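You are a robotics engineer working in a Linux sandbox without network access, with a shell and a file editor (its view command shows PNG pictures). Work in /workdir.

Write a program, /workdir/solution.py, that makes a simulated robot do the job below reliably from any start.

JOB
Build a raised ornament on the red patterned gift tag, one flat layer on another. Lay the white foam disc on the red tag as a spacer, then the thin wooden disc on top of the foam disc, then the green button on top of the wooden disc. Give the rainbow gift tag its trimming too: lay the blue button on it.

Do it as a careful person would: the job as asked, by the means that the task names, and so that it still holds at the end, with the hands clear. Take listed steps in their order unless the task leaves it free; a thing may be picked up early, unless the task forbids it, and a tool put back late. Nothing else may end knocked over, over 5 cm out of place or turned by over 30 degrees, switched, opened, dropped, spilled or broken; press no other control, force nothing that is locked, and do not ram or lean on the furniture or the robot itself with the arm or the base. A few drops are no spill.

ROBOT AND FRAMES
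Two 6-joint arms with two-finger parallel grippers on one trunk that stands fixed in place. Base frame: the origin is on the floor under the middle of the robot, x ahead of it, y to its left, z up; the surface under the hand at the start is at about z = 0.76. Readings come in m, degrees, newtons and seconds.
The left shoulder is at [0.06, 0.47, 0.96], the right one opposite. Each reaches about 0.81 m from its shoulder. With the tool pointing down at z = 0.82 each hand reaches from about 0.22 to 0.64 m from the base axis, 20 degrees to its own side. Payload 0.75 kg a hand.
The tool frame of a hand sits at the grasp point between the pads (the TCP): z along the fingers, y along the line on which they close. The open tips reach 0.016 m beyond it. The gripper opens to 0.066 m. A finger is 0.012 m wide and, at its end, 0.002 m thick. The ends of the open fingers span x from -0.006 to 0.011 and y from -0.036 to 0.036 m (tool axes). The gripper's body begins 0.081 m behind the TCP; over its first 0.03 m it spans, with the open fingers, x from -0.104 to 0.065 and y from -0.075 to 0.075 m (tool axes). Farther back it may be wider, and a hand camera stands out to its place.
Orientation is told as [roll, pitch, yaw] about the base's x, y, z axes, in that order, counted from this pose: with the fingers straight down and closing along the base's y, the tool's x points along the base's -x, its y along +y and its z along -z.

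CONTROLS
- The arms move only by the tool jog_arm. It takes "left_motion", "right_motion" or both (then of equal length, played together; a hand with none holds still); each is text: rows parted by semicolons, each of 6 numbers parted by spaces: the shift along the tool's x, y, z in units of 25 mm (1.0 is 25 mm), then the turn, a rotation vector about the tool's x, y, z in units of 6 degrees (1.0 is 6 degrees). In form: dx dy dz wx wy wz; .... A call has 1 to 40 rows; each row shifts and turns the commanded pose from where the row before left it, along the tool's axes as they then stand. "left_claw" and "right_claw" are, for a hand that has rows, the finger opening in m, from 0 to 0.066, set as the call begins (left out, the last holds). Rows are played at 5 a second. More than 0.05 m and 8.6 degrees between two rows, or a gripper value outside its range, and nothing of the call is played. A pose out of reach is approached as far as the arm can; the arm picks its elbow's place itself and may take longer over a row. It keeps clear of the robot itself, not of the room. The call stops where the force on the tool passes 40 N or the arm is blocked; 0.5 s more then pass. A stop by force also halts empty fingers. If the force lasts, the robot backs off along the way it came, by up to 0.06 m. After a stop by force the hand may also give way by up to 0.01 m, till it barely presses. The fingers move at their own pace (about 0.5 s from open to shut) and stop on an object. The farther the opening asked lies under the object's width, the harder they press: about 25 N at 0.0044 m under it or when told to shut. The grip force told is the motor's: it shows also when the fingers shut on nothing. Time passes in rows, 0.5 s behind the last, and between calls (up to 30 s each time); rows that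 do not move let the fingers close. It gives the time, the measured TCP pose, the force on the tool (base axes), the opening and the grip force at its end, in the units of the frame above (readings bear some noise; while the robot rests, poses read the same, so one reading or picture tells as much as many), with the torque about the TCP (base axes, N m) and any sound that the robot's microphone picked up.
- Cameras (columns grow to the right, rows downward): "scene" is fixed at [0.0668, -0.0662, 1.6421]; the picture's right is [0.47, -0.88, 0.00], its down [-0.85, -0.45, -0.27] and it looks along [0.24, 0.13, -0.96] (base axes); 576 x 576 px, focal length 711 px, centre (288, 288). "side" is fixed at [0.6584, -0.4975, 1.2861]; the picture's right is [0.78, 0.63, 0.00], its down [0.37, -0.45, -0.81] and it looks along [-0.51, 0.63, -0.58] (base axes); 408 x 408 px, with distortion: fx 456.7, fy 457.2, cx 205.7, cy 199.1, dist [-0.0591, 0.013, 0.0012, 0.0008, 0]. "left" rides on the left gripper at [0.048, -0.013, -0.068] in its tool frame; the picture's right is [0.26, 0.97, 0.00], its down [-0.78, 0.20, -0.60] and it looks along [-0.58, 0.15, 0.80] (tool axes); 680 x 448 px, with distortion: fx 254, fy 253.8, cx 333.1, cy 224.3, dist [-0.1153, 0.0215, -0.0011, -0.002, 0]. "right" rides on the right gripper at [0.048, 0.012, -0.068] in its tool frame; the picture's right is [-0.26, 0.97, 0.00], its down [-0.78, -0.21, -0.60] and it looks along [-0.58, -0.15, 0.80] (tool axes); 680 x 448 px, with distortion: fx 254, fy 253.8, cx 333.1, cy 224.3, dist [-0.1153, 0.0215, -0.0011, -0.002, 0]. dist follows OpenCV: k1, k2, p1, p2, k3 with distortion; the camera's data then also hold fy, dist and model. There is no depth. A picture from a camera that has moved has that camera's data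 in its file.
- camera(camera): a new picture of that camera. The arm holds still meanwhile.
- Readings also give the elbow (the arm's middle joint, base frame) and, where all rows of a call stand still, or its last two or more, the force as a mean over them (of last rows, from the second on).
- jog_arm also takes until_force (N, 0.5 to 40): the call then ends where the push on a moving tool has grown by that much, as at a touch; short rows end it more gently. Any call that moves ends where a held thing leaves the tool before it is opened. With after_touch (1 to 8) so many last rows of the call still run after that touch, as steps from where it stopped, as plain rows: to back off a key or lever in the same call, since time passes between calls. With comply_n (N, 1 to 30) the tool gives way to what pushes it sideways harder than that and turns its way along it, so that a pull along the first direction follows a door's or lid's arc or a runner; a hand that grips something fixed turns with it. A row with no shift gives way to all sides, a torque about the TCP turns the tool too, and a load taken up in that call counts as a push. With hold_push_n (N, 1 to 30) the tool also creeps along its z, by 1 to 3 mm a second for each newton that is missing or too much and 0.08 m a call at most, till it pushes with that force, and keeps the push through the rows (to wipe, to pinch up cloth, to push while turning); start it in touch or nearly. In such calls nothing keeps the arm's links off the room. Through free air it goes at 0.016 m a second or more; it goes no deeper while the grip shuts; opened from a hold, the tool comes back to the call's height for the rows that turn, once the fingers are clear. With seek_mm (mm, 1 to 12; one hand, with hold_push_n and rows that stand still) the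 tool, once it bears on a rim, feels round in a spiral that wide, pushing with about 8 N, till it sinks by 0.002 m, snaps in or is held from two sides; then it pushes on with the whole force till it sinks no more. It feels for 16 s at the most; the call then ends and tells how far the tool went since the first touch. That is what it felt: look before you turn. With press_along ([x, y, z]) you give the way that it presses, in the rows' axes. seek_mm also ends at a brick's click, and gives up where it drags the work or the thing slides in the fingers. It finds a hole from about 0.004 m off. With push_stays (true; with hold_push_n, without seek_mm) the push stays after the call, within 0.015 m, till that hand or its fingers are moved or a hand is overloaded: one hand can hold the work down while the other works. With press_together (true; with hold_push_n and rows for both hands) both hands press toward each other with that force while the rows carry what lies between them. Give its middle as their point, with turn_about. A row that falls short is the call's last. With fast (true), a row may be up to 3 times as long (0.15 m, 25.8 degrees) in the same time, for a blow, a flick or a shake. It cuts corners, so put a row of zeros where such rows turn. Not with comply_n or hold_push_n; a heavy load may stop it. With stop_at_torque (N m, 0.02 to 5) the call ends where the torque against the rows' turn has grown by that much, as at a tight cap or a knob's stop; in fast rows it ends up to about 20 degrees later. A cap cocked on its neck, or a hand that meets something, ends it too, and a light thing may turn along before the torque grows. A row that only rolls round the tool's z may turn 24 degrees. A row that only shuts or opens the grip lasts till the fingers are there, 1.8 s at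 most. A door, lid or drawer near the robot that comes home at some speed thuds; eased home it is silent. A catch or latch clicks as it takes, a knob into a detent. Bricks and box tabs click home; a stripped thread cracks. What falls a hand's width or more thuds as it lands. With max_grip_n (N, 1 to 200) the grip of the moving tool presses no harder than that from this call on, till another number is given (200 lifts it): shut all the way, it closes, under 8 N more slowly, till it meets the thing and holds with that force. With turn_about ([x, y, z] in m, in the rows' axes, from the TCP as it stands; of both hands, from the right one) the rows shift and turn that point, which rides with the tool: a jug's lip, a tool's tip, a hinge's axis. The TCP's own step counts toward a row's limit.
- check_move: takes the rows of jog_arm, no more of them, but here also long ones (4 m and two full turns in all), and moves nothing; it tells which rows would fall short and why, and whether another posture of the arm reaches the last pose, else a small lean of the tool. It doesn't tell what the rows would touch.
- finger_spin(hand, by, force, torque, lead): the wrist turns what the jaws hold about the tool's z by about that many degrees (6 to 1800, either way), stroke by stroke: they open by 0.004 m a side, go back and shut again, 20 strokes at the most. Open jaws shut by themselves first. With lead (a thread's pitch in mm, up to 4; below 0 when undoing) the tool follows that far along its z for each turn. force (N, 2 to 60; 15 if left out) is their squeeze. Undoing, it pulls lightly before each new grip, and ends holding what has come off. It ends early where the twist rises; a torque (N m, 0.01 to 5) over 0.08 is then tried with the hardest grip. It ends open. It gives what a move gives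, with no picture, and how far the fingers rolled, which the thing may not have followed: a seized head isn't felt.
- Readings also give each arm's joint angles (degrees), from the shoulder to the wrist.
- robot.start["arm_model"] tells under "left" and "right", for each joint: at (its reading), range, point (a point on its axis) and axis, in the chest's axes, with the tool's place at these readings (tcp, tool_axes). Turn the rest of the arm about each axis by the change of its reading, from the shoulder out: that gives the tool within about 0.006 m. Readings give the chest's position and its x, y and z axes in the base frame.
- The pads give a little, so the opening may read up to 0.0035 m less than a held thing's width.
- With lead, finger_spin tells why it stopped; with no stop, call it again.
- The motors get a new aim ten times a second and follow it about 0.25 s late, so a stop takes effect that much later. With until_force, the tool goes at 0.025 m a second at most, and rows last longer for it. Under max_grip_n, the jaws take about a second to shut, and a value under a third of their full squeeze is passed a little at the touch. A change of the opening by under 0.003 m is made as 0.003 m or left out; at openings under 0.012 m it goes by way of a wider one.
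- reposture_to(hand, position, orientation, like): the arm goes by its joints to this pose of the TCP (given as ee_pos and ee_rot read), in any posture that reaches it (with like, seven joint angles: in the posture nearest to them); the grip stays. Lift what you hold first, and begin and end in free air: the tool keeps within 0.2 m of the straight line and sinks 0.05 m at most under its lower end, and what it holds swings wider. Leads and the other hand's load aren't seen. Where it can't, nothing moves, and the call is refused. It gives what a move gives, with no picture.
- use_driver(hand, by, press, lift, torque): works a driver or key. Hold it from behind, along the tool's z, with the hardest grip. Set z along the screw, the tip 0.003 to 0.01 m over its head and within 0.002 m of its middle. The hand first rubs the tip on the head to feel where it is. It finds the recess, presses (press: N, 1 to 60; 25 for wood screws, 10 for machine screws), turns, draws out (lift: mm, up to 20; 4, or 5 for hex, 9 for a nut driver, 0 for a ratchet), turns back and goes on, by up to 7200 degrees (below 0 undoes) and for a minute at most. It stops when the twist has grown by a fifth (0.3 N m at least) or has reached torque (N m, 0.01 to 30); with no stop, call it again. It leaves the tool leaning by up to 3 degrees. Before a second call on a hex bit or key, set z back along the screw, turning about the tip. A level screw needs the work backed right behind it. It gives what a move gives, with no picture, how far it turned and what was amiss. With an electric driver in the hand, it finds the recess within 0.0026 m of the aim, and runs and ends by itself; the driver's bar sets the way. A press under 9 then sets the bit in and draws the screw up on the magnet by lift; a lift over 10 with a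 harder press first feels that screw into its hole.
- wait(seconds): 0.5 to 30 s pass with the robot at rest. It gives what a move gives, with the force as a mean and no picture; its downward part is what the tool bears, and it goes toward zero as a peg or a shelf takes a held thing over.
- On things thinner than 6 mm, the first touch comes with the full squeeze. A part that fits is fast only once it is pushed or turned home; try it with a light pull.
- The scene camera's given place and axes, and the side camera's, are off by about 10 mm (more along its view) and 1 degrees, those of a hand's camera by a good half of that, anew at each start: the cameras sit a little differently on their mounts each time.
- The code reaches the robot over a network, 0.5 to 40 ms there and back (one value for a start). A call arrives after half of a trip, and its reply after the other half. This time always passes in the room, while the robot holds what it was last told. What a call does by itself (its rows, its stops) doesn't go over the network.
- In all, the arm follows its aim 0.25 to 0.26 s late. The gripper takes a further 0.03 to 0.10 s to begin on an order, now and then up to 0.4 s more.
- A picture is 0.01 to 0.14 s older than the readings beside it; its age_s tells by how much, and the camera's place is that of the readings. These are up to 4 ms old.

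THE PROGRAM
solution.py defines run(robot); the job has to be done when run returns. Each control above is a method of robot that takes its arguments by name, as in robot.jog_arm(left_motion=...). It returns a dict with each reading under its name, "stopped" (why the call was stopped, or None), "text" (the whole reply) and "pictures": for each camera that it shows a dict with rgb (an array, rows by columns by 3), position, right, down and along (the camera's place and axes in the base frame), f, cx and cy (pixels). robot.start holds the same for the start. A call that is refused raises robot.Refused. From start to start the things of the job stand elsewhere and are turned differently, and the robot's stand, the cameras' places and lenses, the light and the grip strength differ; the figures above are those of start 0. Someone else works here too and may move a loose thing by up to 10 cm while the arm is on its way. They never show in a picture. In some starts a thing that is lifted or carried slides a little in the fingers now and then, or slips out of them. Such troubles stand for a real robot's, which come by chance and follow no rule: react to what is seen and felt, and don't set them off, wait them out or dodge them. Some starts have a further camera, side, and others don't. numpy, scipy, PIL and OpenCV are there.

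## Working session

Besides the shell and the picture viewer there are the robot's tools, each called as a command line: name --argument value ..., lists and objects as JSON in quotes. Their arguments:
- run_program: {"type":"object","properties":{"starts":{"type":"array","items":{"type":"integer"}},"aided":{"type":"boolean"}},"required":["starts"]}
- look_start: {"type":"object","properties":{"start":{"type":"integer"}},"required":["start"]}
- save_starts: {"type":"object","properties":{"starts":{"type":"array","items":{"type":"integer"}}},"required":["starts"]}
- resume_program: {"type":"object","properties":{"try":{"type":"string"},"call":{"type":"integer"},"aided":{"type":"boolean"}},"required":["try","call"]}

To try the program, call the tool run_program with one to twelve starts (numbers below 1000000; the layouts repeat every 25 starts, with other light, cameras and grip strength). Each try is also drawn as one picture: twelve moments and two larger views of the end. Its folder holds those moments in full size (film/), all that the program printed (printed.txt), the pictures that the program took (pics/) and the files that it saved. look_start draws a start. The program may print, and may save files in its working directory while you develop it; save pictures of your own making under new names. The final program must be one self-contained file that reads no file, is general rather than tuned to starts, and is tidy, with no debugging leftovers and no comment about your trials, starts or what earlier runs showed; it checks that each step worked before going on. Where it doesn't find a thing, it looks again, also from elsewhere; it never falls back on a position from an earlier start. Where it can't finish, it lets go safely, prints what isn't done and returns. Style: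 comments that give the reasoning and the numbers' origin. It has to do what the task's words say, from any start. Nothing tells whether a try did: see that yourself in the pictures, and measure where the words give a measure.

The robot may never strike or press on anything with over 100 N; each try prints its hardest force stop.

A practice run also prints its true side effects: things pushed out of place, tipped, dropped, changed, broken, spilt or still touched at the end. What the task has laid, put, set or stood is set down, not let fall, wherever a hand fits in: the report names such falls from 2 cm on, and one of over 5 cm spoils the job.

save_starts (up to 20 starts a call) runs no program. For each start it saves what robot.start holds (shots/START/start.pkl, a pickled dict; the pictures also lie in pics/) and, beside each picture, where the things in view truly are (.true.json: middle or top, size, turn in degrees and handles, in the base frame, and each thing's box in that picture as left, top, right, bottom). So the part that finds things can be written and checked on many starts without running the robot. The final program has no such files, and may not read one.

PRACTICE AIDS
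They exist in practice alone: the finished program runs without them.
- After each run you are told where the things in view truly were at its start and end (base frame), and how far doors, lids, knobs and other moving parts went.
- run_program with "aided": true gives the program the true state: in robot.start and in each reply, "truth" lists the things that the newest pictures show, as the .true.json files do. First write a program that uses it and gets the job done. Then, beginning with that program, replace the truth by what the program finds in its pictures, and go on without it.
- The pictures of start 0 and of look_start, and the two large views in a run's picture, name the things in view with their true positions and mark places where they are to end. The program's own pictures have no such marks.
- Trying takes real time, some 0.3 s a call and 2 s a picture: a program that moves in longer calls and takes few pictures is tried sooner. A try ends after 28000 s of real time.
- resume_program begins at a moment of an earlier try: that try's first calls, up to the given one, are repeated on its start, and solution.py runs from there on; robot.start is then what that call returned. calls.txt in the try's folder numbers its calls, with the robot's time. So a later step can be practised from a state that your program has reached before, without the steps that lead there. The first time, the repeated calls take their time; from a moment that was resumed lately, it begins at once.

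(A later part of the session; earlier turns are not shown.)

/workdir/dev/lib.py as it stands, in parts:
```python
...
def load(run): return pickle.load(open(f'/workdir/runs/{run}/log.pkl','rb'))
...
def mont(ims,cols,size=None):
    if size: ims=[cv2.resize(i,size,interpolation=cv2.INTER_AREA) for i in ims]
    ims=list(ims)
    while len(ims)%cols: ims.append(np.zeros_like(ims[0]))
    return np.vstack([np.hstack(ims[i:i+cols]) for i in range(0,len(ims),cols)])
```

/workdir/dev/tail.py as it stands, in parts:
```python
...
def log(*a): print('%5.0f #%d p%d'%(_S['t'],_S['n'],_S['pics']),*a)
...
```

```bash
cd /workdir; cat src/p3_arm.py; cat dev/tail.py; cat dev/build.sh; cat dev/lib.py
```

```text
# ---------------------------------------------------------------- an arm

JOINTS = [0, 1, 3, 4, 5, 6]         # the readings list a seventh joint, which is fixed
# Friction holds each joint about this far behind its command, whichever way it moves (shoulder to wrist).
FRICTION = np.radians([0.22, 1.1, 0.4, 0.28, 0.42, 0.25])
# The last stretch to an exact pose: wider than the friction's play, and with the signs of a move downward.
RUN_UP = np.radians([0.9, 3.2, 1.5, 1.2, -2.0, 0.9])
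ROW_SHIFT, ROW_TURN = 25 * MM, np.radians(6)                # the units of jog_arm
WRIST = 0.2                         # from the TCP back to where the wrist's axes meet
REACH = 0.59                        # from the shoulder to the wrist, with the elbow still bent by 33 degrees


class Trouble(Exception):
    """A step can't go on as it was planned."""


def pointing(yaw, tilt=0.0):
    """Tool axes with the fingers leaning by tilt toward the direction yaw, and closing level across it."""
    return Rotation.from_euler("ZY", [yaw, -tilt]).as_matrix() @ STRAIGHT_DOWN


def between(start, goal, parts):
    change = difference(goal, start)
    return [nudged(start, change * part) for part in parts]


class Arm:
    """Moves one arm to where it is truly wanted, in spite of its friction and of the offset of its readings."""

    def __init__(self, robot, side):
        self.robot, self.side = robot, side
        self.outward = 1 if side == "left" else -1
        model, chest = robot.start["arm_model"][side], np.array(robot.start["chest position"])
        self.zero = np.radians(model["at"])[JOINTS]
        self.axes = np.array(model["axis"])[JOINTS]
        self.axes /= np.linalg.norm(self.axes, axis=1, keepdims=True)
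        self.pivots = np.array(model["point"])[JOINTS] + chest
        self.shoulder = self.pivots[1]
        self.home = pose_of(np.array(model["tcp"]) + chest, square_axes(np.array(model["tool_axes"]).T))
        self.note(robot.start)
        self.command = self.reading
        self.offset = np.zeros(6)           # from the read pose to the true one
        self.sag = np.zeros(6)              # command less reading at which the joints are slack
        self.mount = None                   # the camera's pose in the tool frame
        self.held = None                    # the middle of the held disc's foot in the tool frame

    @property
    def tool(self):
        return nudged(self.reading, self.offset)

    def note(self, reply):
        def told(name):
            return np.array(reply[f"{self.side}_{name}"], float)

        self.reading = pose_of(told("ee_pos"),
                               Rotation.from_euler("xyz", told("ee_rot"), degrees=True).as_matrix() @ STRAIGHT_DOWN)
        self.angles = self.solve(self.reading, np.radians(told("joint angles"))[JOINTS])
        self.gap, self.force = float(told("finger_gap")), told("wrist_force")

    def forward(self, angles):
        """The tool's pose at these joint angles, and how it changes with each."""
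        chain, axes, pivots = np.eye(4), [], []
        for axis, pivot, turn in zip(self.axes, self.pivots, angles - self.zero):
            axes.append(chain[:3, :3] @ axis)
            pivots.append(apply(chain, pivot))
            rotation = cv2.Rodrigues(axis * turn)[0]
            chain = chain @ pose_of(pivot - rotation @ pivot, rotation)
        pose = chain @ self.home
        return pose, np.c_[np.cross(axes, pose[:3, 3] - pivots), axes].T

    def solve(self, pose, angles):
        for _ in range(15):
            now, slopes = self.forward(angles)
            change = np.linalg.solve(slopes.T @ slopes + 1e-5 * np.eye(6), slopes.T @ difference(pose, now))
            angles = angles + np.clip(change, -0.3, 0.3)
            angles[2] = max(angles[2], np.radians(15))      # the elbow is never put straight
            if abs(change).max() < 1e-5:
                break
        return angles

    def stretch(self, pose):
        """How far from the shoulder the wrist is when the tool has this pose."""
        return np.linalg.norm(apply(nudged(pose, -self.offset), [0, 0, -WRIST]) - self.shoulder)

    def play(self, poses, claw=None, **options):
        """Leads the commanded pose through the poses, within jog_arm's limits for a row and for a call."""
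        rows = []
        for pose in poses:
            change = difference(pose, self.command)
            count = int(max(np.linalg.norm(change[:3]) / 0.045, np.linalg.norm(change[3:]) / np.radians(8))) + 1
            for part in between(self.command, pose, np.arange(1, count + 1) / count):
                row = difference(part, self.command).reshape(2, 3) @ self.command[:3, :3] / [[ROW_SHIFT], [ROW_TURN]]
                rows.append(" ".join(f"{value:.5f}" for value in row.ravel()))
                self.command = part
        if claw is not None:
            options[f"{self.side}_claw"] = claw
        for first in range(0, len(rows), 40):
            reply = self.robot.jog_arm(**{f"{self.side}_motion": ";".join(rows[first:first + 40])}, **options)
            self.note(reply)
            if reply["stopped"]:
                self.command = self.reading
                raise Trouble(reply["stopped"])

    def aim(self, aims, **options):
        self.play([self.forward(angles + self.sag)[0] for angles in aims], **options)

    def travel(self, goal, pace=30 * MM, **options):
        """A straight move, good to a few millimetres: each joint is commanded ahead by its friction."""
        goal = nudged(goal, -self.offset)
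        change = difference(goal, self.reading)
        size = max(np.linalg.norm(change[:3]) / pace, np.linalg.norm(change[3:]) / np.radians(7))
        parts = np.linspace(0, 1, int(1.5 * size) + 3)[1:]
        aims, angles = [], self.angles
        for pose in between(self.reading, goal, parts ** 2 * (3 - 2 * parts)):      # eased at both ends
            before, angles = angles, self.solve(pose, angles)
            aims.append(angles + FRICTION * np.tanh((angles - before) / np.radians(0.03)))
        self.aim(aims + [aims[-1], angles], **options)

    def rise_to(self, height, **options):
        for _ in range(3):
            if self.tool[2, 3] > height - 3 * MM:
                break
            self.travel(shifted(self.tool, (height - self.tool[2, 3]) * UP), **options)

    def arrive(self, goal):
        """Gets to the goal within a millimetre. Friction repeats if every joint comes the same way each time, so
        the miss of one short run-up is made good in the next."""
        goal = nudged(goal, -self.offset)
        angles = self.solve(goal, self.angles)
        for tolerance in np.linspace(0.6, 1.6, 7):
            self.aim([angles + np.sign(RUN_UP) * FRICTION - RUN_UP * part for part in (1, 1, 0.6, 0.3, 0.1, 0)])
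            self.sag += 0.7 * (angles - self.angles)
            miss = difference(self.reading, goal)
            roll = miss[3:] @ goal[:3, 0]       # it would set one fingertip higher than the other
            if max(np.hypot(*miss[:2]) / MM, abs(miss[2]) / (4 * MM), abs(roll) / np.radians(0.6)) < tolerance:
                return
        raise Trouble("the arm doesn't get to its pose")

    def sink(self, depth):
        self.play([shifted(self.command, -depth * UP)])

    def feel_down(self, height, beyond):
        """Goes on from arrive() to a touch that is expected with the TCP at that height; tells whether it came.

        On the way the force reads the friction, steady to 1 N, and a touch adds about 2.5 N for each millimetre.
        """
        forces = [self.force[2]]
        self.sink(max(0.0, self.tool[2, 3] - height - 3 * MM))
        heights = [self.tool[2, 3]]
        while heights[-1] > height - beyond:
            forces.append(self.force[2])
            self.sink(1.1 * MM)
            heights.append(self.tool[2, 3])
            pushes = self.force[2] - np.median(forces) > 2.5 and heights[-2] - heights[-1] < 0.6 * MM
            if pushes or (len(heights) > 4 and heights[-5] - heights[-1] < 0.8 * MM):
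                return True
        return False

    def ease_off(self):
        """Takes the push off. With the command 3 mm up, still within the friction, the tool creeps just clear."""
        slack = self.forward(self.angles + self.sag)[0]
        self.play([shifted(slack, 3 * MM * UP)] * 8)

    def set_fingers(self, opening, force=200):
        self.play([self.command], claw=opening, max_grip_n=force)


# ======== dev tail
import pickle as _pk, time as _time
np.set_printoptions(precision=4, suppress=True, linewidth=200)
_N={"spare dauber foam":"foam","wooden disc":"wood","green button":"green","blue button":"blue","red gift tag":"red","rainbow gift tag":"rainbow"}
_S={'t':0,'n':0,'pics':0,'truth':{},'log':[]}
def show(x): return np.r_[x[:3]*1000,np.degrees(x[3:6])].round(1)
def log(*a): print('%5.0f #%d p%d'%(_S['t'],_S['n'],_S['pics']),*a)
class _Rob:
    def __init__(s,r): s.r=r; s.start=r.start; s.Refused=r.Refused
    def __getattr__(s,k):
        f=getattr(s.r,k)
        def g(**kw):
            r=f(**kw);_S['n']+=1;_S['t']=r.get('t',_S['t'])
            if k=='camera':_S['pics']+=1
            _S['log'].append((k,kw,{a:b for a,b in r.items() if a not in('pictures','text','truth')}))
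            if r.get('stopped'): log('STOPPED',r['stopped'])
            tr=r.get('truth')
            if tr and k=='camera':
                for t in (tr if isinstance(tr,list) else tr['things']):
                    if t['name'] in _N:
                        v=(tuple(t['centre']),t.get('tilt'))
                        if _S['truth'].get(t['name'])!=v: log('   TRUE',_N[t['name']],*v,t.get('yaw'))
                        _S['truth'][t['name']]=v
            return r
        return g
_view_init=View.__init__
_views=[]
def _vi(s,p):
    _view_init(s,p);_views.append((_S['pics'],s))
View.__init__=_vi
_run=run
def run(robot):
    t0=_time.process_time()
    try: _run(_Rob(robot))
    finally:
        _pk.dump({'log':_S['log'],'views':[(n,v.pose,{k:x for k,x in v.picture.items() if k!='rgb'},cv2.imencode('.png',v.picture['rgb'])[1],cv2.imencode('.png',v.usable)[1]) for n,v in _views]},open('log.pkl','wb'))
        print('cpu %.0f s'%(_time.process_time()-t0))
cd /workdir; cat src/p0_head.py src/p1_view.py src/p2_find.py src/p3_arm.py src/p4_job.py > dev/vis.py; cat dev/vis.py dev/tail.py > solution.py; python3 -m py_compile solution.py
import pickle,cv2,numpy as np,json,glob
from scipy.spatial.transform import Rotation as Rot
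from scipy.optimize import least_squares
from scipy import ndimage as ndi
R0=np.diag([-1.,1,-1])
np.set_printoptions(precision=4,suppress=True,linewidth=170)
def T_of(p,R):
    T=np.eye(4);T[:3,:3]=R;T[:3,3]=p;return T
def tool(r,h):
    return T_of(r[h+'_ee_pos'], Rot.from_euler('xyz',r[h+'_ee_rot'],degrees=True).as_matrix()@R0)
def camT(p):
    R=np.array([p['right'],p['down'],p['along']]).T
    u,_,v=np.linalg.svd(R)
    return T_of(p['position'],u@v)
def inv(T): return np.linalg.inv(T)
def expT(x): return T_of(x[:3],Rot.from_rotvec(x[3:6]).as_matrix())
def logT(T): return np.r_[T[:3,3],Rot.from_matrix(T[:3,:3]).as_rotvec()]
def show6(x): return np.r_[x[:3]*1000,np.degrees(x[3:6])].round(2)
def xf(T,P): return np.asarray(P)@T[:3,:3].T+T[:3,3]
def proj(p,Pc):
    Pc=np.asarray(Pc,float); z=np.maximum(Pc[...,2],1e-4)
    x=Pc[...,0]/z;y=Pc[...,1]/z
    k1,k2,p1,p2,k3=p.get('dist',np.zeros(5))
    r2=x*x+y*y; d=1+r2*(k1+r2*(k2+r2*k3))
    xd=x*d+2*p1*x*y+p2*(r2+2*x*x); yd=y*d+p1*(r2+2*y*y)+2*p2*x*y
    return np.stack([p['f']*xd+p['cx']-OFF,p.get('fy',p['f'])*yd+p['cy']-OFF],-1)
OFF=0.5
def rays(p,uv):
    uv=np.asarray(uv,float)
    xd=(uv[...,0]+OFF-p['cx'])/p['f'];yd=(uv[...,1]+OFF-p['cy'])/p.get('fy',p['f'])
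    k1,k2,p1,p2,k3=p.get('dist',np.zeros(5))
    x,y=xd.copy(),yd.copy()
    for _ in range(25):
        r2=x*x+y*y; d=1+r2*(k1+r2*(k2+r2*k3))
        x=(xd-2*p1*x*y-p2*(r2+2*x*x))/d; y=(yd-p1*(r2+2*y*y)-2*p2*x*y)/d
    return np.stack([x,y,np.ones_like(x)],-1)
def onplane(p,T,uv,z=0.76):
    d=rays(p,uv)@T[:3,:3].T
    return T[:3,3]+d*((z-T[2,3])/d[...,2])[...,None]
def load(run): return pickle.load(open(f'/workdir/runs/{run}/log.pkl','rb'))
def start(s): return pickle.load(open(f'/workdir/shots/{s}/start.pkl','rb'))
def truth(s):
    T={}
    for f in glob.glob(f'/workdir/shots/{s}/pics/*.true.json'):
        for t in json.load(open(f))['things']: T.setdefault(t['name'],t)
    return T
def mont(ims,cols,size=None):
    if size: ims=[cv2.resize(i,size,interpolation=cv2.INTER_AREA) for i in ims]
    ims=list(ims)
    while len(ims)%cols: ims.append(np.zeros_like(ims[0]))
    return np.vstack([np.hstack(ims[i:i+cols]) for i in range(0,len(ims),cols)])
```

```bash
cd /workdir; cat src/p4_job.py
```

```text
# ---------------------------------------------------------------- the job

CLEAR = TABLE + 0.10                # TCP height at which an empty hand travels
MARGIN = 5 * MM                     # between each open finger and the disc that it is to take
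CENTRED = 3 * MM                    # a disc this near to the middle of the one below counts as on top of it
Grip = namedtuple("Grip", "cost arm tilt pick_yaw lay_yaw")


def grip_pose(place, yaw, tilt):
    """The tool's pose on a disc at that place: the fingertips' lowest corner is level with the disc's foot.

    The more the fingers lean, the nearer to that corner the disc must be, or the tips' edge would pass over it.
    """
    axes = pointing(yaw, tilt)
    lead = np.interp(tilt, np.radians([0, 15, 30]), [4.9, 2.7, 1.5]) * MM
    return pose_of(place - lead * heading(yaw) - axes @ [TIP_NEAR, 0, TIP_Z], axes)


def cylinder(disc, foot):
    rim = np.c_[circle(16) * disc.radius, np.zeros(16)] + foot
    return np.r_[rim, rim + disc.height * UP]


class Job:
    def __init__(self, robot):
        self.robot = robot
        self.arms = [Arm(robot, side) for side in ("left", "right")]
        self.map = None
        self.places = {}                    # the middle of each found thing's foot
        self.turns = {}                     # the direction of each found tag's cut end
        self.laid = set()                   # the discs that were set down, and seen, where they belong
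        self.decoys = {disc: [] for disc in DISCS}      # places where a close look didn't bear out the disc
        self.bias = 0.0                     # by how much the table is felt higher than it is seen

    # ---- seeing

    def picture(self, camera):
        return self.robot.camera(camera=camera)["pictures"][camera]

    def scene_view(self):
        view = View(self.picture("scene"))
        view.pose = self.map.view.pose
        return view

    @staticmethod
    def hand_view(arm, picture, tool, gap):
        view = View(picture)
        view.pose = tool @ arm.mount
        cover_fingers(view, tool, gap)
        return view

    def calibrate(self):
        """Finds each hand camera's place on its hand, each arm's offset and the scene camera's true pose.

        Three pictures a hand, at three heights and openings: the known rise between them gives the map its scale.
        """
        for arm in self.arms:
            self.park(arm)
        self.map = TableMap(View(self.picture("scene")))
        told = self.map.view.pose
        views, takes = [], []

        def doubts(poses):
            parts, last_arm, last_offset = [difference(poses[-1], told) / spread(15 * MM, 1.2)], None, None
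            for pose, (arm, reading) in zip(poses, takes):
                offset = difference(pose @ np.linalg.inv(arm.mount), reading)
                parts.append((offset - last_offset) / spread(MM, 0.5) if arm is last_arm else offset / spread(8 * MM, 4))
                last_arm, last_offset = arm, offset
            return np.concatenate(parts)

        for arm in self.arms:
            shots = []
            for height, opening in ((0.17, OPEN), (0.12, 0.048), (0.07, 0.03)):
                goal = pose_of([0.33, 0.26 * arm.outward, TABLE + height], pointing(-1.0 * arm.outward))
                arm.travel(goal, claw=opening)
                shots.append((self.picture(arm.side), arm.reading, arm.gap))
            self.park(arm)
            nominal = np.linalg.inv(shots[0][1]) @ told_pose(shots[0][0])
            arm.mount, share = fit_mount([(picture, gap) for picture, _, gap in shots], nominal)
            for picture, reading, gap in shots:
                views.append(self.hand_view(arm, picture, nudged(reading, arm.offset), gap))
                takes.append((arm, reading))
                if picture is shots[0][0]:
                    self.map.search(views[-1], reading)
                likeness = self.map.place(views, doubts)
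                arm.offset = difference(views[-1].pose @ np.linalg.inv(arm.mount), reading)
            log('cal', arm.side, share, likeness, show(difference(arm.mount, nominal)), show(arm.offset), show(difference(self.map.view.pose, told)))

    def look(self, arm):
        """A picture from the hand, placed on the map, which also brings the arm's offset up to date."""
        view = self.hand_view(arm, self.picture(arm.side), arm.tool, arm.gap)
        expected, scene, to_tool = view.pose, self.map.view.pose, np.linalg.inv(arm.mount)

        def doubts(poses):
            return np.r_[difference(poses[0] @ to_tool, arm.tool) / spread(3 * MM, 1),
                         difference(poses[1], scene) / spread(1e-3 * MM, 1e-4)]

        likeness = self.map.place([view], doubts)[0]
        if likeness > 0.35:
            arm.offset = difference(view.pose @ to_tool, arm.reading)
        else:
            view.pose = expected
        log('look', arm.side, round(likeness, 2), show(arm.offset))
        return view

    def locate(self, thing, views):
        """Looks for a thing in the views, first where it was last, and notes its place; tells whether it is found."""
        last = self.places.pop(thing, None)
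        if thing in TAGS:
            place, turn, score = find_tag(views, thing, None if last is None else (last, self.turns[thing]))
            log('locate', thing.name, place, np.degrees(turn), round(score, 2))
            if score > 0.4:
                self.places[thing], self.turns[thing] = place, turn
            return score > 0.4
        if last is not None:
            for view in views:
                score = find_disc(view, thing, around(last, 2 * MM), last[2])[1]
                log('still', thing.name, round(score, 2))
                if score > 0.4:
                    self.places[thing] = last
                    return True
        finds = [(*find_disc(view, thing, DISC_AREA, avoid=self.decoys[thing]), view) for view in views]
        place, score, view = max(finds, key=lambda find: find[1])
        log('locate', thing.name, place, round(score, 2))
        if score > 0.4:
            # It was sought on the table; if it lies on something, it is that much up the line of sight.
            ray = view.pose[:3, 3] - place
            self.places[thing] = place + ray / ray[2] * (self.level_at(place, thing) - place[2])
        return score > 0.4

    def measure(self, disc, view, reach=3 * MM):
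        """Refines a disc's place from a close view, in which others may hide it in part; tells whether it is there."""
        for other in DISCS:
            if other is not disc and other in self.places:
                if self.places[other][2] > self.places[disc][2] + disc.height / 2:
                    view = view.without(cylinder(other, self.places[other]))
        place, score = fit_disc(view, disc, self.places[disc], reach)
        log('measure', disc.name, place, ((place - self.places[disc]) / MM).round(1), round(score, 2))
        if score > 0.35:
            self.places[disc] = place
        return score > 0.35

    def survey(self):
        """With both hands out of the way, finds all things anew and checks that what was laid still lies right."""
        for arm in self.arms:
            self.park(arm)
        self.map.view = self.scene_view()
        before = dict(self.places)
        for thing in TAGS + DISCS[::-1]:
            rider = self.rider(thing)
            if rider and apart(self.places[rider], before[rider]) < CENTRED:
                continue                    # it is hidden under a disc that hasn't moved
            if not self.locate(thing, [self.map.view]) and rider:
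                self.places[thing] = np.r_[self.places[rider][:2], self.level_at(self.places[rider], thing)]
        for disc, base in STEPS:
            if not self.rests_on(disc, base):
                self.laid.discard(disc)

    def look_around(self, thing):
        """Looks for a thing that the scene camera doesn't show from three places with each hand."""
        for arm in self.arms:
            views = []
            for x, y, yaw in ((0.28, 0.33, -0.5), (0.42, 0.22, -1.9), (0.33, 0.08, -0.7)):
                arm.travel(pose_of([x, y * arm.outward, TABLE + 0.15], pointing(yaw * arm.outward)))
                views.append(self.look(arm))
            self.park(arm)
            if self.locate(thing, views + [self.map.view]):
                return
        if thing in DISCS:
            self.decoys[thing].clear()
        raise Trouble(f"the {thing.name} isn't found")

    # ---- what lies where

    def outside(self, thing, points):
        """How far outside a thing's outline the points lie, seen from above."""
        offsets = np.asarray(points)[..., :2] - self.places[thing][:2]
        if thing in TAGS:
            return beyond_tag(thing, self.turns[thing], offsets)
        return np.linalg.norm(offsets, axis=-1) - thing.radius

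    def top(self, thing):
        return self.places[thing][2] + thing.height

    def level_at(self, place, disc):
        """The height at which the disc rests at that place: on the table, on a tag or on a disc laid before it."""
        earlier = [thing for thing in TAGS + DISCS[:DISCS.index(disc)] if thing in self.places]
        return max([TABLE] + [self.top(thing) for thing in earlier if self.outside(thing, place) < 0])

    def rider(self, thing):
        """The disc that was laid on this disc, if any."""
        riders = [disc for disc, base in STEPS if base is thing and disc in self.laid and disc in self.places]
        return riders[0] if riders and thing in DISCS else None

    def rests_on(self, disc, base):
        if disc not in self.places or base not in self.places:
            return False
        if base in TAGS:
            return self.outside(base, self.places[disc]) < 8 * MM - base.width / 2      # near its middle line
        return apart(self.places[disc], self.places[base]) < CENTRED

    def spot_on(self, base, disc):
        """The middle of the base's top; on a tag, the nearest place along it that no stray disc is in the way of."""
        middle = self.places[base] + base.height * UP
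        if base in TAGS:
            strays = [other for other in DISCS if other in self.places and other not in self.laid | {disc}]
            for shift in (0, 10, -10, 20, -20, 28, -28):
                spot = middle + shift * MM * heading(self.turns[base])
                if all(self.outside(other, spot) > disc.radius + 2 * MM for other in strays):
                    return spot
        return middle

    # ---- planning

    def best_yaw(self, arm, disc, place, tilt):
        """The cost and the direction of the best grip on a disc at that place; the cost is endless if out of reach."""
        straight = np.arctan2(*(place - arm.shoulder)[1::-1])
        # The ground that the fingers sweep, with their flare up to the foam's height.
        sweep = np.array([(x * MM, side * (disc.radius + y * MM), TIP_Z)
                          for x in (-3, 1, 5, 9, 12) for y in (0, 3, 6, 9) for side in (-1, 1)])
        best = (np.inf, straight)
        for turn in np.radians(np.arange(-90, 91, 7.5)):
            pose = grip_pose(place, straight + turn, tilt)
            stretch = arm.stretch(shifted(pose, 0.03 * UP))
            if stretch > REACH:
                continue
            cost = 0.6 * abs(turn) + max(0.0, stretch - 0.565) / 0.025      # a stretched arm is less exact
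            for other in self.places:
                if other is not disc and self.top(other) > place[2] + 0.2 * MM and self.outside(other, place) > 0:
                    lack = max(0.0, 1 - self.outside(other, apply(pose, sweep)).min() / (4 * MM))
                    cost += 4 * lack ** 2 if other in DISCS else 0.5 * min(lack, 4)     # tags can be stood on
            best = min(best, (cost, straight + turn))
        return best

    def plan(self, disc, start, end):
        """The best arm and lean for a move. Far places need a lean, and a disc must be laid with the one it had."""
        grips = []
        for arm in self.arms:
            for tilt in np.radians(np.arange(0, 33, 4)):
                (first, pick_yaw), (second, lay_yaw) = (self.best_yaw(arm, disc, place, tilt) for place in (start, end))
                grips.append(Grip(first + second + np.degrees(tilt) / 10 + (tilt / 0.35) ** 4, arm, tilt, pick_yaw, lay_yaw))
        return min(grips, key=lambda grip: grip.cost)

    def relay(self, disc, end, direct):
        """A free place in the middle over which two moves cost less than the direct one, with the first's grip."""
        spots = grid((0.27, 0.46, -0.09, 0.091), 0.03, TABLE).reshape(-1, 3).astype(float)
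        room = np.min([self.outside(other, spots) for other in self.places], axis=0)
        best = (direct.cost, end, direct)
        for spot in spots[np.argsort(np.linalg.norm(spots[:, :2] - (0.3, 0), axis=1) + (room < disc.radius + 0.01))[:4]]:
            first, second = self.plan(disc, self.places[disc], spot), self.plan(disc, spot, end)
            if first.cost + second.cost + 2 < best[0]:
                best = (first.cost + second.cost + 2, spot, first)
        return best[1:]

    # ---- acting

    def park(self, arm):
        """Takes a hand up and to its own side, out of the scene camera's sight of the things."""
        place = np.array([0.36, 0.43 * arm.outward, TABLE + 0.19])
        if np.linalg.norm(arm.tool[:3, 3] - place) > 0.03:
            arm.rise_to(CLEAR)
            arm.travel(pose_of(place, pointing(0)), claw=OPEN)

    def check_hold(self, arm, disc):
        """The pads and the foam give a little, so the opening reads somewhat under the disc's width."""
        if not 1.1 * disc.radius < arm.gap < 2 * disc.radius + 3 * MM:
            raise Trouble(f"the {disc.name} isn't in the fingers")

    def pick(self, disc, grip):
        arm = grip.arm

        def pose(height):
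            return shifted(grip_pose(self.places[disc], grip.pick_yaw, grip.tilt), (height + self.bias) * UP)

        arm.travel(pose(CLEAR - TABLE - TIP_Z))
        arm.travel(pose(0.04), claw=2 * (disc.radius + MARGIN))
        view = self.look(arm)
        place, score = find_disc(view, disc, around(self.places[disc], 0.012), self.places[disc][2])
        log('close', disc.name, round(score, 2))
        if score > 0.4:
            self.places[disc] = place
        if not ((score > 0.4 or self.rider(disc)) and self.measure(disc, view)):
            self.decoys[disc].append(self.places.pop(disc))
            raise Trouble(f"the {disc.name} isn't where it was seen")
        for _ in range(3):
            arm.arrive(pose(disc.height + 7 * MM))
            if not self.measure(disc, self.look(arm)):
                raise Trouble(f"the {disc.name} has moved")
            if apart(arm.tool[:3, 3], pose(0)[:3, 3]) < 1.2 * MM:
                break
        # On another disc the open fingers may have nothing to touch, so there they stop at the height seen.
        on_disc = self.places[disc][2] > TABLE + 5 * MM
        felt = arm.feel_down(pose(0)[2, 3], -0.8 * MM if on_disc else 6 * MM)
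        early = arm.tool[2, 3] - pose(0)[2, 3]
        log('felt', felt, round(early / MM, 2), show(difference(arm.tool, pose(0))))
        if early > disc.height - 0.5 * MM + 1.5 * MM:
            raise Trouble(f"the fingers came down on something beside the {disc.name}")
        if felt and self.places[disc][2] == TABLE:
            self.bias += 0.7 * np.clip(early, -2 * MM, 2 * MM)
        touch = arm.tool[2, 3]
        arm.ease_off()
        arm.set_fingers(0, disc.grip)
        log('grip', arm.gap, 'lifted', round((arm.tool[2, 3] - touch) / MM, 2), show(difference(arm.tool, pose(0))))
        self.check_hold(arm, disc)
        # The fingers have centred it between them.
        arm.held = apply(np.linalg.inv(arm.tool), self.places[disc] + self.bias * UP) * (1, 0, 1)

    def carry(self, disc, arm, end, axes):
        """Takes the held disc over to above end, only 12 mm above what is in the way, so that a slip does no harm."""
        start = apply(arm.tool, arm.held)
        way = np.linspace(start, end, 30)
        tops = [self.top(other) for other in self.places if other is not disc and self.outside(other, way).min() < 0.04]
        height = max(tops + [end[2], self.places[disc][2]]) + 12 * MM
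        arm.rise_to(arm.tool[2, 3] + height - start[2])
        self.check_hold(arm, disc)
        arm.travel(pose_of(np.r_[end[:2], height] - axes @ arm.held, axes), pace=20 * MM)
        self.check_hold(arm, disc)

    def watch_held(self, disc, arm):
        """A look from the hand, after which the held disc's place is where the hand takes it to be."""
        view = self.look(arm)
        self.check_hold(arm, disc)
        self.places[disc] = apply(arm.tool, arm.held)
        return view

    def lay(self, disc, base, end, grip):
        """Sets the held disc down on the base, or without one at end on the table."""
        arm, yaw = grip.arm, grip.lay_yaw
        origin = self.places[disc]
        for _ in range(4):
            self.carry(disc, arm, end, pointing(yaw, grip.tilt))
            view = self.watch_held(disc, arm)
            if base is None or (base in DISCS and self.measure(base, view, 4 * MM)):
                break
            found = self.locate(base, [view.without(cylinder(disc, self.places[disc])), self.scene_view()])
            if found and apart(self.spot_on(base, disc), end) < 4 * MM:
                break
            cost, yaw = self.best_yaw(arm, disc, self.spot_on(base, disc), grip.tilt) if found else (np.inf, 0)
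            if cost == np.inf:
                # Its base is gone or out of this grip's reach: the disc goes back, and all is planned anew.
                base, end, yaw = None, origin, grip.pick_yaw
            else:
                end = self.spot_on(base, disc)
        axes = pointing(yaw, grip.tilt)
        for _ in range(3):
            end = end if base is None else self.spot_on(base, disc)
            goal = pose_of(end + self.bias * UP - axes @ arm.held, axes)
            arm.arrive(shifted(goal, 8 * MM * UP))
            self.check_hold(arm, disc)
            felt = arm.feel_down(goal[2, 3], 6 * MM)
            log('felt', felt, show(difference(arm.tool, goal)))
            arm.ease_off()
            # Now that its height is sure, the picture tells where it is, also if it has slid in the fingers.
            view = self.watch_held(disc, arm)
            self.places[disc][2] = end[2]
            self.measure(disc, view, 5 * MM)
            arm.held = apply(np.linalg.inv(arm.tool), self.places[disc] + self.bias * UP)
            log('off', ((self.places[disc] - end) / MM).round(1), (arm.held / MM).round(1))
            if apart(self.places[disc], end) < (1.3 * MM if base in DISCS else 4 * MM):
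                break
            arm.rise_to(arm.tool[2, 3] + 10 * MM)
        else:
            pass
        self.let_go(arm)
        view = self.look(arm)
        if self.measure(disc, view, 5 * MM) and (base not in DISCS or self.measure(base, view)):
            if (disc, base) in STEPS and self.rests_on(disc, base):
                self.laid.add(disc)

    def let_go(self, arm):
        arm.set_fingers(min(arm.gap + 2 * MARGIN, OPEN))
        arm.held = None
        arm.rise_to(arm.tool[2, 3] + 0.03)

    def do(self, disc, base):
        for thing in (disc, base):
            if thing not in self.places:
                self.look_around(thing)
        end = self.spot_on(base, disc)
        grip = self.plan(disc, self.places[disc], end)
        if grip.cost > 6:
            spot, grip = self.relay(disc, end, grip)
            if spot is not end:
                base, end = None, spot
        log('plan', disc.name, grip.arm.side, round(grip.cost, 1), np.degrees(grip[2:]), base and base.name)
        if grip.cost == np.inf:
            raise Trouble(f"the {disc.name} or its place is out of reach")
        self.pick(disc, grip)
        self.lay(disc, base, end, grip)

    def undone(self):
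        return [(disc, base) for disc, base in STEPS if disc not in self.laid]


def run(robot):
    job = Job(robot)
    job.calibrate()
    job.survey()
    for _ in range(10):
        if not job.undone():
            break
        try:
            job.do(*job.undone()[0])
        except Trouble as trouble:
            print(f"Starting this step over: {trouble}")
            for arm in job.arms:
                if arm.tool[2, 3] < CLEAR:
                    job.let_go(arm)
        job.survey()
    for disc, base in job.undone():
        print(f"Not done: the {disc.name} doesn't lie on the {base.name}.")
```

```bash
cd /workdir; sed -n 45,64p runs/010_start0/calls.txt | cut -c1-400; ls runs/010_start0/pics | head -40; python3 - <<'E'
import pickle,numpy as np
L=pickle.load(open('runs/010_start0/log.pkl','rb'))['log']
for i in list(range(30,62))+list(range(120,132)):
    k,kw,r=L[i]
    print(i+1,k,{a:(b if not isinstance(b,str) else len(b.split(';'))) for a,b in kw.items()},r['t'],r['left_ee_pos'],r['left_finger_gap'],r['left_grip_force'],r['left_wrist_force'],r.get('sound'))
E
```

```text
45 90.2 s jog_arm
46 90.9 s jog_arm
47 91.6 s jog_arm
48 92.4 s jog_arm
49 93.1 s jog_arm
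50 93.8 s jog_arm
51 96.0 s jog_arm
52 96.0 s camera
53 97.0 s jog_arm
54 98.5 s jog_arm
55 99.8 s jog_arm
56 101.2 s jog_arm
57 101.2 s camera
58 103.3 s jog_arm
59 104.6 s jog_arm
60 111.2 s jog_arm
61 111.2 s camera
62 118.6 s jog_arm
63 120.3 s jog_arm
64 120.4 s camera
000_left.json
000_left.png
000_right.json
000_right.png
000_scene.json
000_scene.png
000_side.json
000_side.png
004_scene.json
004_scene.png
006_left.json
006_left.png
009_left.json
009_left.png
011_left.json
011_left.png
017_right.json
017_right.png
019_right.json
019_right.png
021_right.json
021_right.png
025_scene.json
025_scene.png
029_left.json
029_left.png
034_left.json
034_left.png
049_left.json
049_left.png
050_scene.json
050_scene.png
064_left.json
064_left.png
070_left.json
070_left.png
075_scene.json
075_scene.png
079_left.json
079_left.png
31 jog_arm {'left_motion': 1} 70.0 [0.4362, 0.0546, 0.7781] 0.0398 0.1 [-4.4, 6.1, 7.1] None
32 jog_arm {'left_motion': 1} 70.7 [0.4362, 0.0546, 0.7781] 0.0398 0.0 [-2.7, 5.4, 8.9] None
33 jog_arm {'left_motion': 8} 72.9 [0.4354, 0.0561, 0.7786] 0.04 0.1 [-4.5, 3.4, -2.3] None
34 jog_arm {'left_motion': 1, 'max_grip_n': 8, 'left_claw': 0} 74.4 [0.4356, 0.0559, 0.779] 0.0255 4.1 [-5.1, 5.0, 0.7] None
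35 jog_arm {'left_motion': 4} 75.9 [0.4359, 0.0565, 0.79] 0.0199 6.0 [3.9, -5.5, -2.9] None
36 jog_arm {'left_motion': 4} 77.4 [0.4364, 0.0575, 0.7917] 0.0188 6.2 [-0.3, -0.9, -3.5] None
37 jog_arm {'left_motion': 4} 78.7 [0.4372, 0.0578, 0.7936] 0.0188 5.6 [8.3, -9.9, -0.8] None
38 jog_arm {'left_motion': 19} 83.1 [0.2955, -0.0903, 0.7933] 0.0188 6.1 [-1.5, 1.5, -0.3] NoneTraceback (most recent call last):
  File "<stdin>", line 5, in <module>
KeyError: 't'
```

```bash
cd /workdir; python3 - <<'E'
import pickle,numpy as np
L=pickle.load(open('runs/010_start0/log.pkl','rb'))['log']
for i in list(range(38,62))+list(range(72,80))+list(range(120,132)):
    k,kw,r=L[i]
    if k=='camera': print(i+1,k,kw,r);continue
    print(i+1,k,{a:(b if not isinstance(b,str) else len(b.split(';'))) for a,b in kw.items()},r['t'],r['left_ee_pos'],r['left_finger_gap'],r['left_grip_force'],r['left_wrist_force'],r.get('sound'))
print(L[0][2].keys())
E
ls runs/010_start0/pics/*.png | tr '\n' ' '
```

```text
39 camera {'camera': 'left'} {'stopped': None, 'taken': ''}
40 camera {'camera': 'scene'} {'stopped': None, 'taken': ''}
41 jog_arm {'left_motion': 6} 86.0 [0.2941, -0.0917, 0.7847] 0.0188 6.5 [-1.6, 5.5, 4.4] None
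42 jog_arm {'left_motion': 7} 88.0 [0.2929, -0.0923, 0.786] 0.0188 5.8 [-0.9, 3.9, 3.7] None
43 jog_arm {'left_motion': 1} 88.7 [0.2925, -0.0922, 0.7822] 0.0188 6.4 [0.2, 0.1, 4.8] None
44 jog_arm {'left_motion': 1} 89.4 [0.2926, -0.0926, 0.7818] 0.0188 6.2 [2.8, -3.7, 4.9] None
45 jog_arm {'left_motion': 1} 90.2 [0.2923, -0.092, 0.78] 0.0188 6.9 [0.3, 1.3, 4.8] None
46 jog_arm {'left_motion': 1} 90.9 [0.2921, -0.0924, 0.7789] 0.0188 6.7 [2.2, -5.3, 5.0] None
47 jog_arm {'left_motion': 1} 91.6 [0.2921, -0.0926, 0.7784] 0.0188 6.3 [2.6, -3.4, 6.5] None
48 jog_arm {'left_motion': 1} 92.4 [0.2922, -0.0924, 0.7784] 0.0188 6.4 [-1.3, 5.2, 6.3] None
49 jog_arm {'left_motion': 1} 93.1 [0.2922, -0.0925, 0.7783] 0.0188 6.8 [-1.8, 5.8, 6.9] None
50 jog_arm {'left_motion': 1} 93.8 [0.2922, -0.0926, 0.7782] 0.0188 6.7 [-1.2, 6.8, 8.1] None
51 jog_arm {'left_motion': 8} 96.0 [0.2923, -0.0922, 0.7808] 0.0188 5.9 [-1.5, 2.3, -0.6] None
52 camera {'camera': 'left'} {'stopped': None, 'taken': ''}
53 jog_arm {'left_motion': 1, 'max_grip_n': 200, 'left_claw': 0.0288} 97.0 [0.2927, -0.092, 0.7809] 0.0286 0.2 [2.2, -5.5, -1.8] None
54 jog_arm {'left_motion': 5} 98.5 [0.2924, -0.09, 0.8036] 0.0288 0.1 [10.2, -24.5, -2.7] None
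55 jog_arm {'left_motion': 4} 99.8 [0.2922, -0.0878, 0.8066] 0.0288 0.5 [0.7, 0.1, -2.5] None
56 jog_arm {'left_motion': 4} 101.2 [0.293, -0.0884, 0.8121] 0.0288 0.5 [2.1, -4.1, -1.0] None
57 camera {'camera': 'left'} {'stopped': None, 'taken': ''}
58 jog_arm {'left_motion': 6} 103.3 [0.2926, -0.0869, 0.8532] 0.0288 0.2 [-1.2, 3.8, -3.9] None
59 jog_arm {'left_motion': 4} 104.6 [0.293, -0.0869, 0.8619] 0.0288 0.8 [3.9, -8.0, 1.9] None
60 jog_arm {'left_motion': 30, 'left_claw': 0.066} 111.2 [0.3533, 0.4214, 0.9532] 0.0658 0.0 [0.7, 0.8, 1.0] None
61 camera {'camera': 'scene'} {'stopped': None, 'taken': ''}
62 jog_arm {'left_motion': 24} 118.6 [0.3681, 0.032, 0.8638] 0.0658 0.1 [2.8, -4.5, -0.3] None
73 jog_arm {'left_motion': 8} 130.4 [0.3708, 0.0331, 0.777] 0.035 0.1 [0.7, -0.6, -2.7] None
74 jog_arm {'left_motion': 1, 'max_grip_n': 20, 'left_claw': 0} 131.5 [0.3703, 0.0349, 0.7771] 0.0238 19.9 [-1.0, 0.2, -0.7] None
75 jog_arm {'left_motion': 4} 132.9 [0.3698, 0.0367, 0.7926] 0.0238 19.2 [6.2, -9.2, -2.7] None
76 jog_arm {'left_motion': 4} 134.2 [0.3691, 0.0384, 0.7932] 0.0238 19.6 [1.2, -2.9, -3.6] None
77 jog_arm {'left_motion': 4} 135.6 [0.3687, 0.041, 0.7939] 0.0238 19.5 [2.5, -3.0, -2.3] None
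78 jog_arm {'left_motion': 14} 138.9 [0.2959, -0.0742, 0.7961] 0.0238 19.6 [-8.0, 19.7, -2.0] None
79 camera {'camera': 'left'} {'stopped': None, 'taken': ''}
80 jog_arm {'left_motion': 6} 141.0 [0.2949, -0.0735, 0.7892] 0.0238 19.4 [-3.7, 10.6, 2.5] None
121 jog_arm {'left_motion': 1} 182.8 [0.2969, -0.0785, 0.7809] 0.0238 19.2 [-4.2, 9.8, 8.6] None
122 jog_arm {'left_motion': 8} 185.0 [0.2968, -0.0774, 0.7828] 0.0238 20.0 [-6.4, 13.5, 0.3] None
123 camera {'camera': 'left'} {'stopped': None, 'taken': ''}
124 jog_arm {'left_motion': 4} 186.7 [0.2961, -0.076, 0.7869] 0.0238 19.7 [0.7, -3.9, -3.2] None
125 jog_arm {'left_motion': 4} 188.1 [0.2966, -0.0746, 0.7895] 0.0238 19.7 [3.0, -7.7, -3.1] None
126 jog_arm {'left_motion': 4} 189.5 [0.2973, -0.0743, 0.7923] 0.0238 19.7 [-1.2, 4.6, -2.2] None
127 jog_arm {'left_motion': 1, 'max_grip_n': 200, 'left_claw': 0.033800000000000004} 190.4 [0.2977, -0.0742, 0.7917] 0.0339 0.1 [7.2, -19.1, -0.5] None
128 jog_arm {'left_motion': 5} 192.0 [0.2977, -0.0732, 0.8137] 0.0339 0.1 [10.0, -26.2, -0.9] None
129 jog_arm {'left_motion': 4} 193.3 [0.2982, -0.0727, 0.8188] 0.0339 0.1 [-1.0, 2.7, -1.5] None
130 camera {'camera': 'left'} {'stopped': None, 'taken': ''}
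131 jog_arm {'left_motion': 6} 195.5 [0.2973, -0.0718, 0.856] 0.0339 0.0 [1.4, -4.0, -0.5] None
132 jog_arm {'left_motion': 29, 'left_claw': 0.066} 201.8 [0.3532, 0.4204, 0.9501] 0.0658 0.0 [0.3, 0.4, -2.0] None
dict_keys(['stopped', 't', 'left_ee_pos', 'left_ee_rot', 'left_wrist_force', 'left_wrist_torque', 'left_finger_gap', 'left_grip_force', 'left_joint angles', 'left_elbow', 'right_ee_pos', 'right_ee_rot', 'right_wrist_force', 'right_wrist_torque', 'right_finger_gap', 'right_grip_force', 'right_joint angles', 'right_elbow', "left joints allow a turn about the tool's z of", 'chest position', 'chest axes'])
runs/010_start0/pics/000_left.png runs/010_start0/pics/000_right.png runs/010_start0/pics/000_scene.png runs/010_start0/pics/000_side.png runs/010_start0/pics/004_scene.png runs/010_start0/pics/006_left.png runs/010_start0/pics/009_left.png runs/010_start0/pics/011_left.png runs/010_start0/pics/017_right.png runs/010_start0/pics/019_right.png runs/010_start0/pics/021_right.png runs/010_start0/pics/025_scene.png runs/010_start0/pics/029_left.png runs/010_start0/pics/034_left.png runs/010_start0/pics/049_left.png runs/010_start0/pics/050_scene.png runs/010_start0/pics/064_left.png runs/010_start0/pics/070_left.png runs/010_start0/pics/075_scene.png runs/010_start0/pics/079_left.png runs/010_start0/pics/082_left.png runs/010_start0/pics/096_left.png runs/010_start0/pics/114_left.png runs/010_start0/pics/130_left.png runs/010_start0/pics/145_left.png runs/010_start0/pics/153_left.png runs/010_start0/pics/157_scene.png runs/010_start0/pics/160_right.png runs/010_start0/pics/166_right.png runs/010_start0/pics/177_right.png runs/010_start0/pics/195_right.png runs/010_start0/pics/208_right.png runs/010_start0/pics/221_right.png runs/010_start0/pics/225_right.png runs/010_start0/pics/229_scene.png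 runs/010_start0/pics/232_right.png runs/010_start0/pics/236_right.png runs/010_start0/pics/246_right.png runs/010_start0/pics/262_right.png runs/010_start0/pics/274_right.png runs/010_start0/pics/277_right.png runs/010_start0/pics/280_scene.png runs/010_start0/pics/283_left.png runs/010_start0/pics/288_left.png runs/010_start0/pics/300_left.png runs/010_start0/pics/301_scene.png runs/010_start0/pics/310_left.png runs/010_start0/pics/313_left.png runs/010_start0/pics/316_scene.png 
```

```bash
cd /workdir; python3 - <<'E'
import sys;sys.path.insert(0,'dev')
from lib import *
ims=[cv2.imread(f'runs/010_start0/pics/{n}.png')[150:448,170:570] for n in ['034_left','049_left','064_left','070_left','096_left','114_left','145_left','153_left','208_right','225_right','262_right','277_right']]
cv2.imwrite('pics/m.png',mont(ims,4))
E
```

```text
(no output)
```

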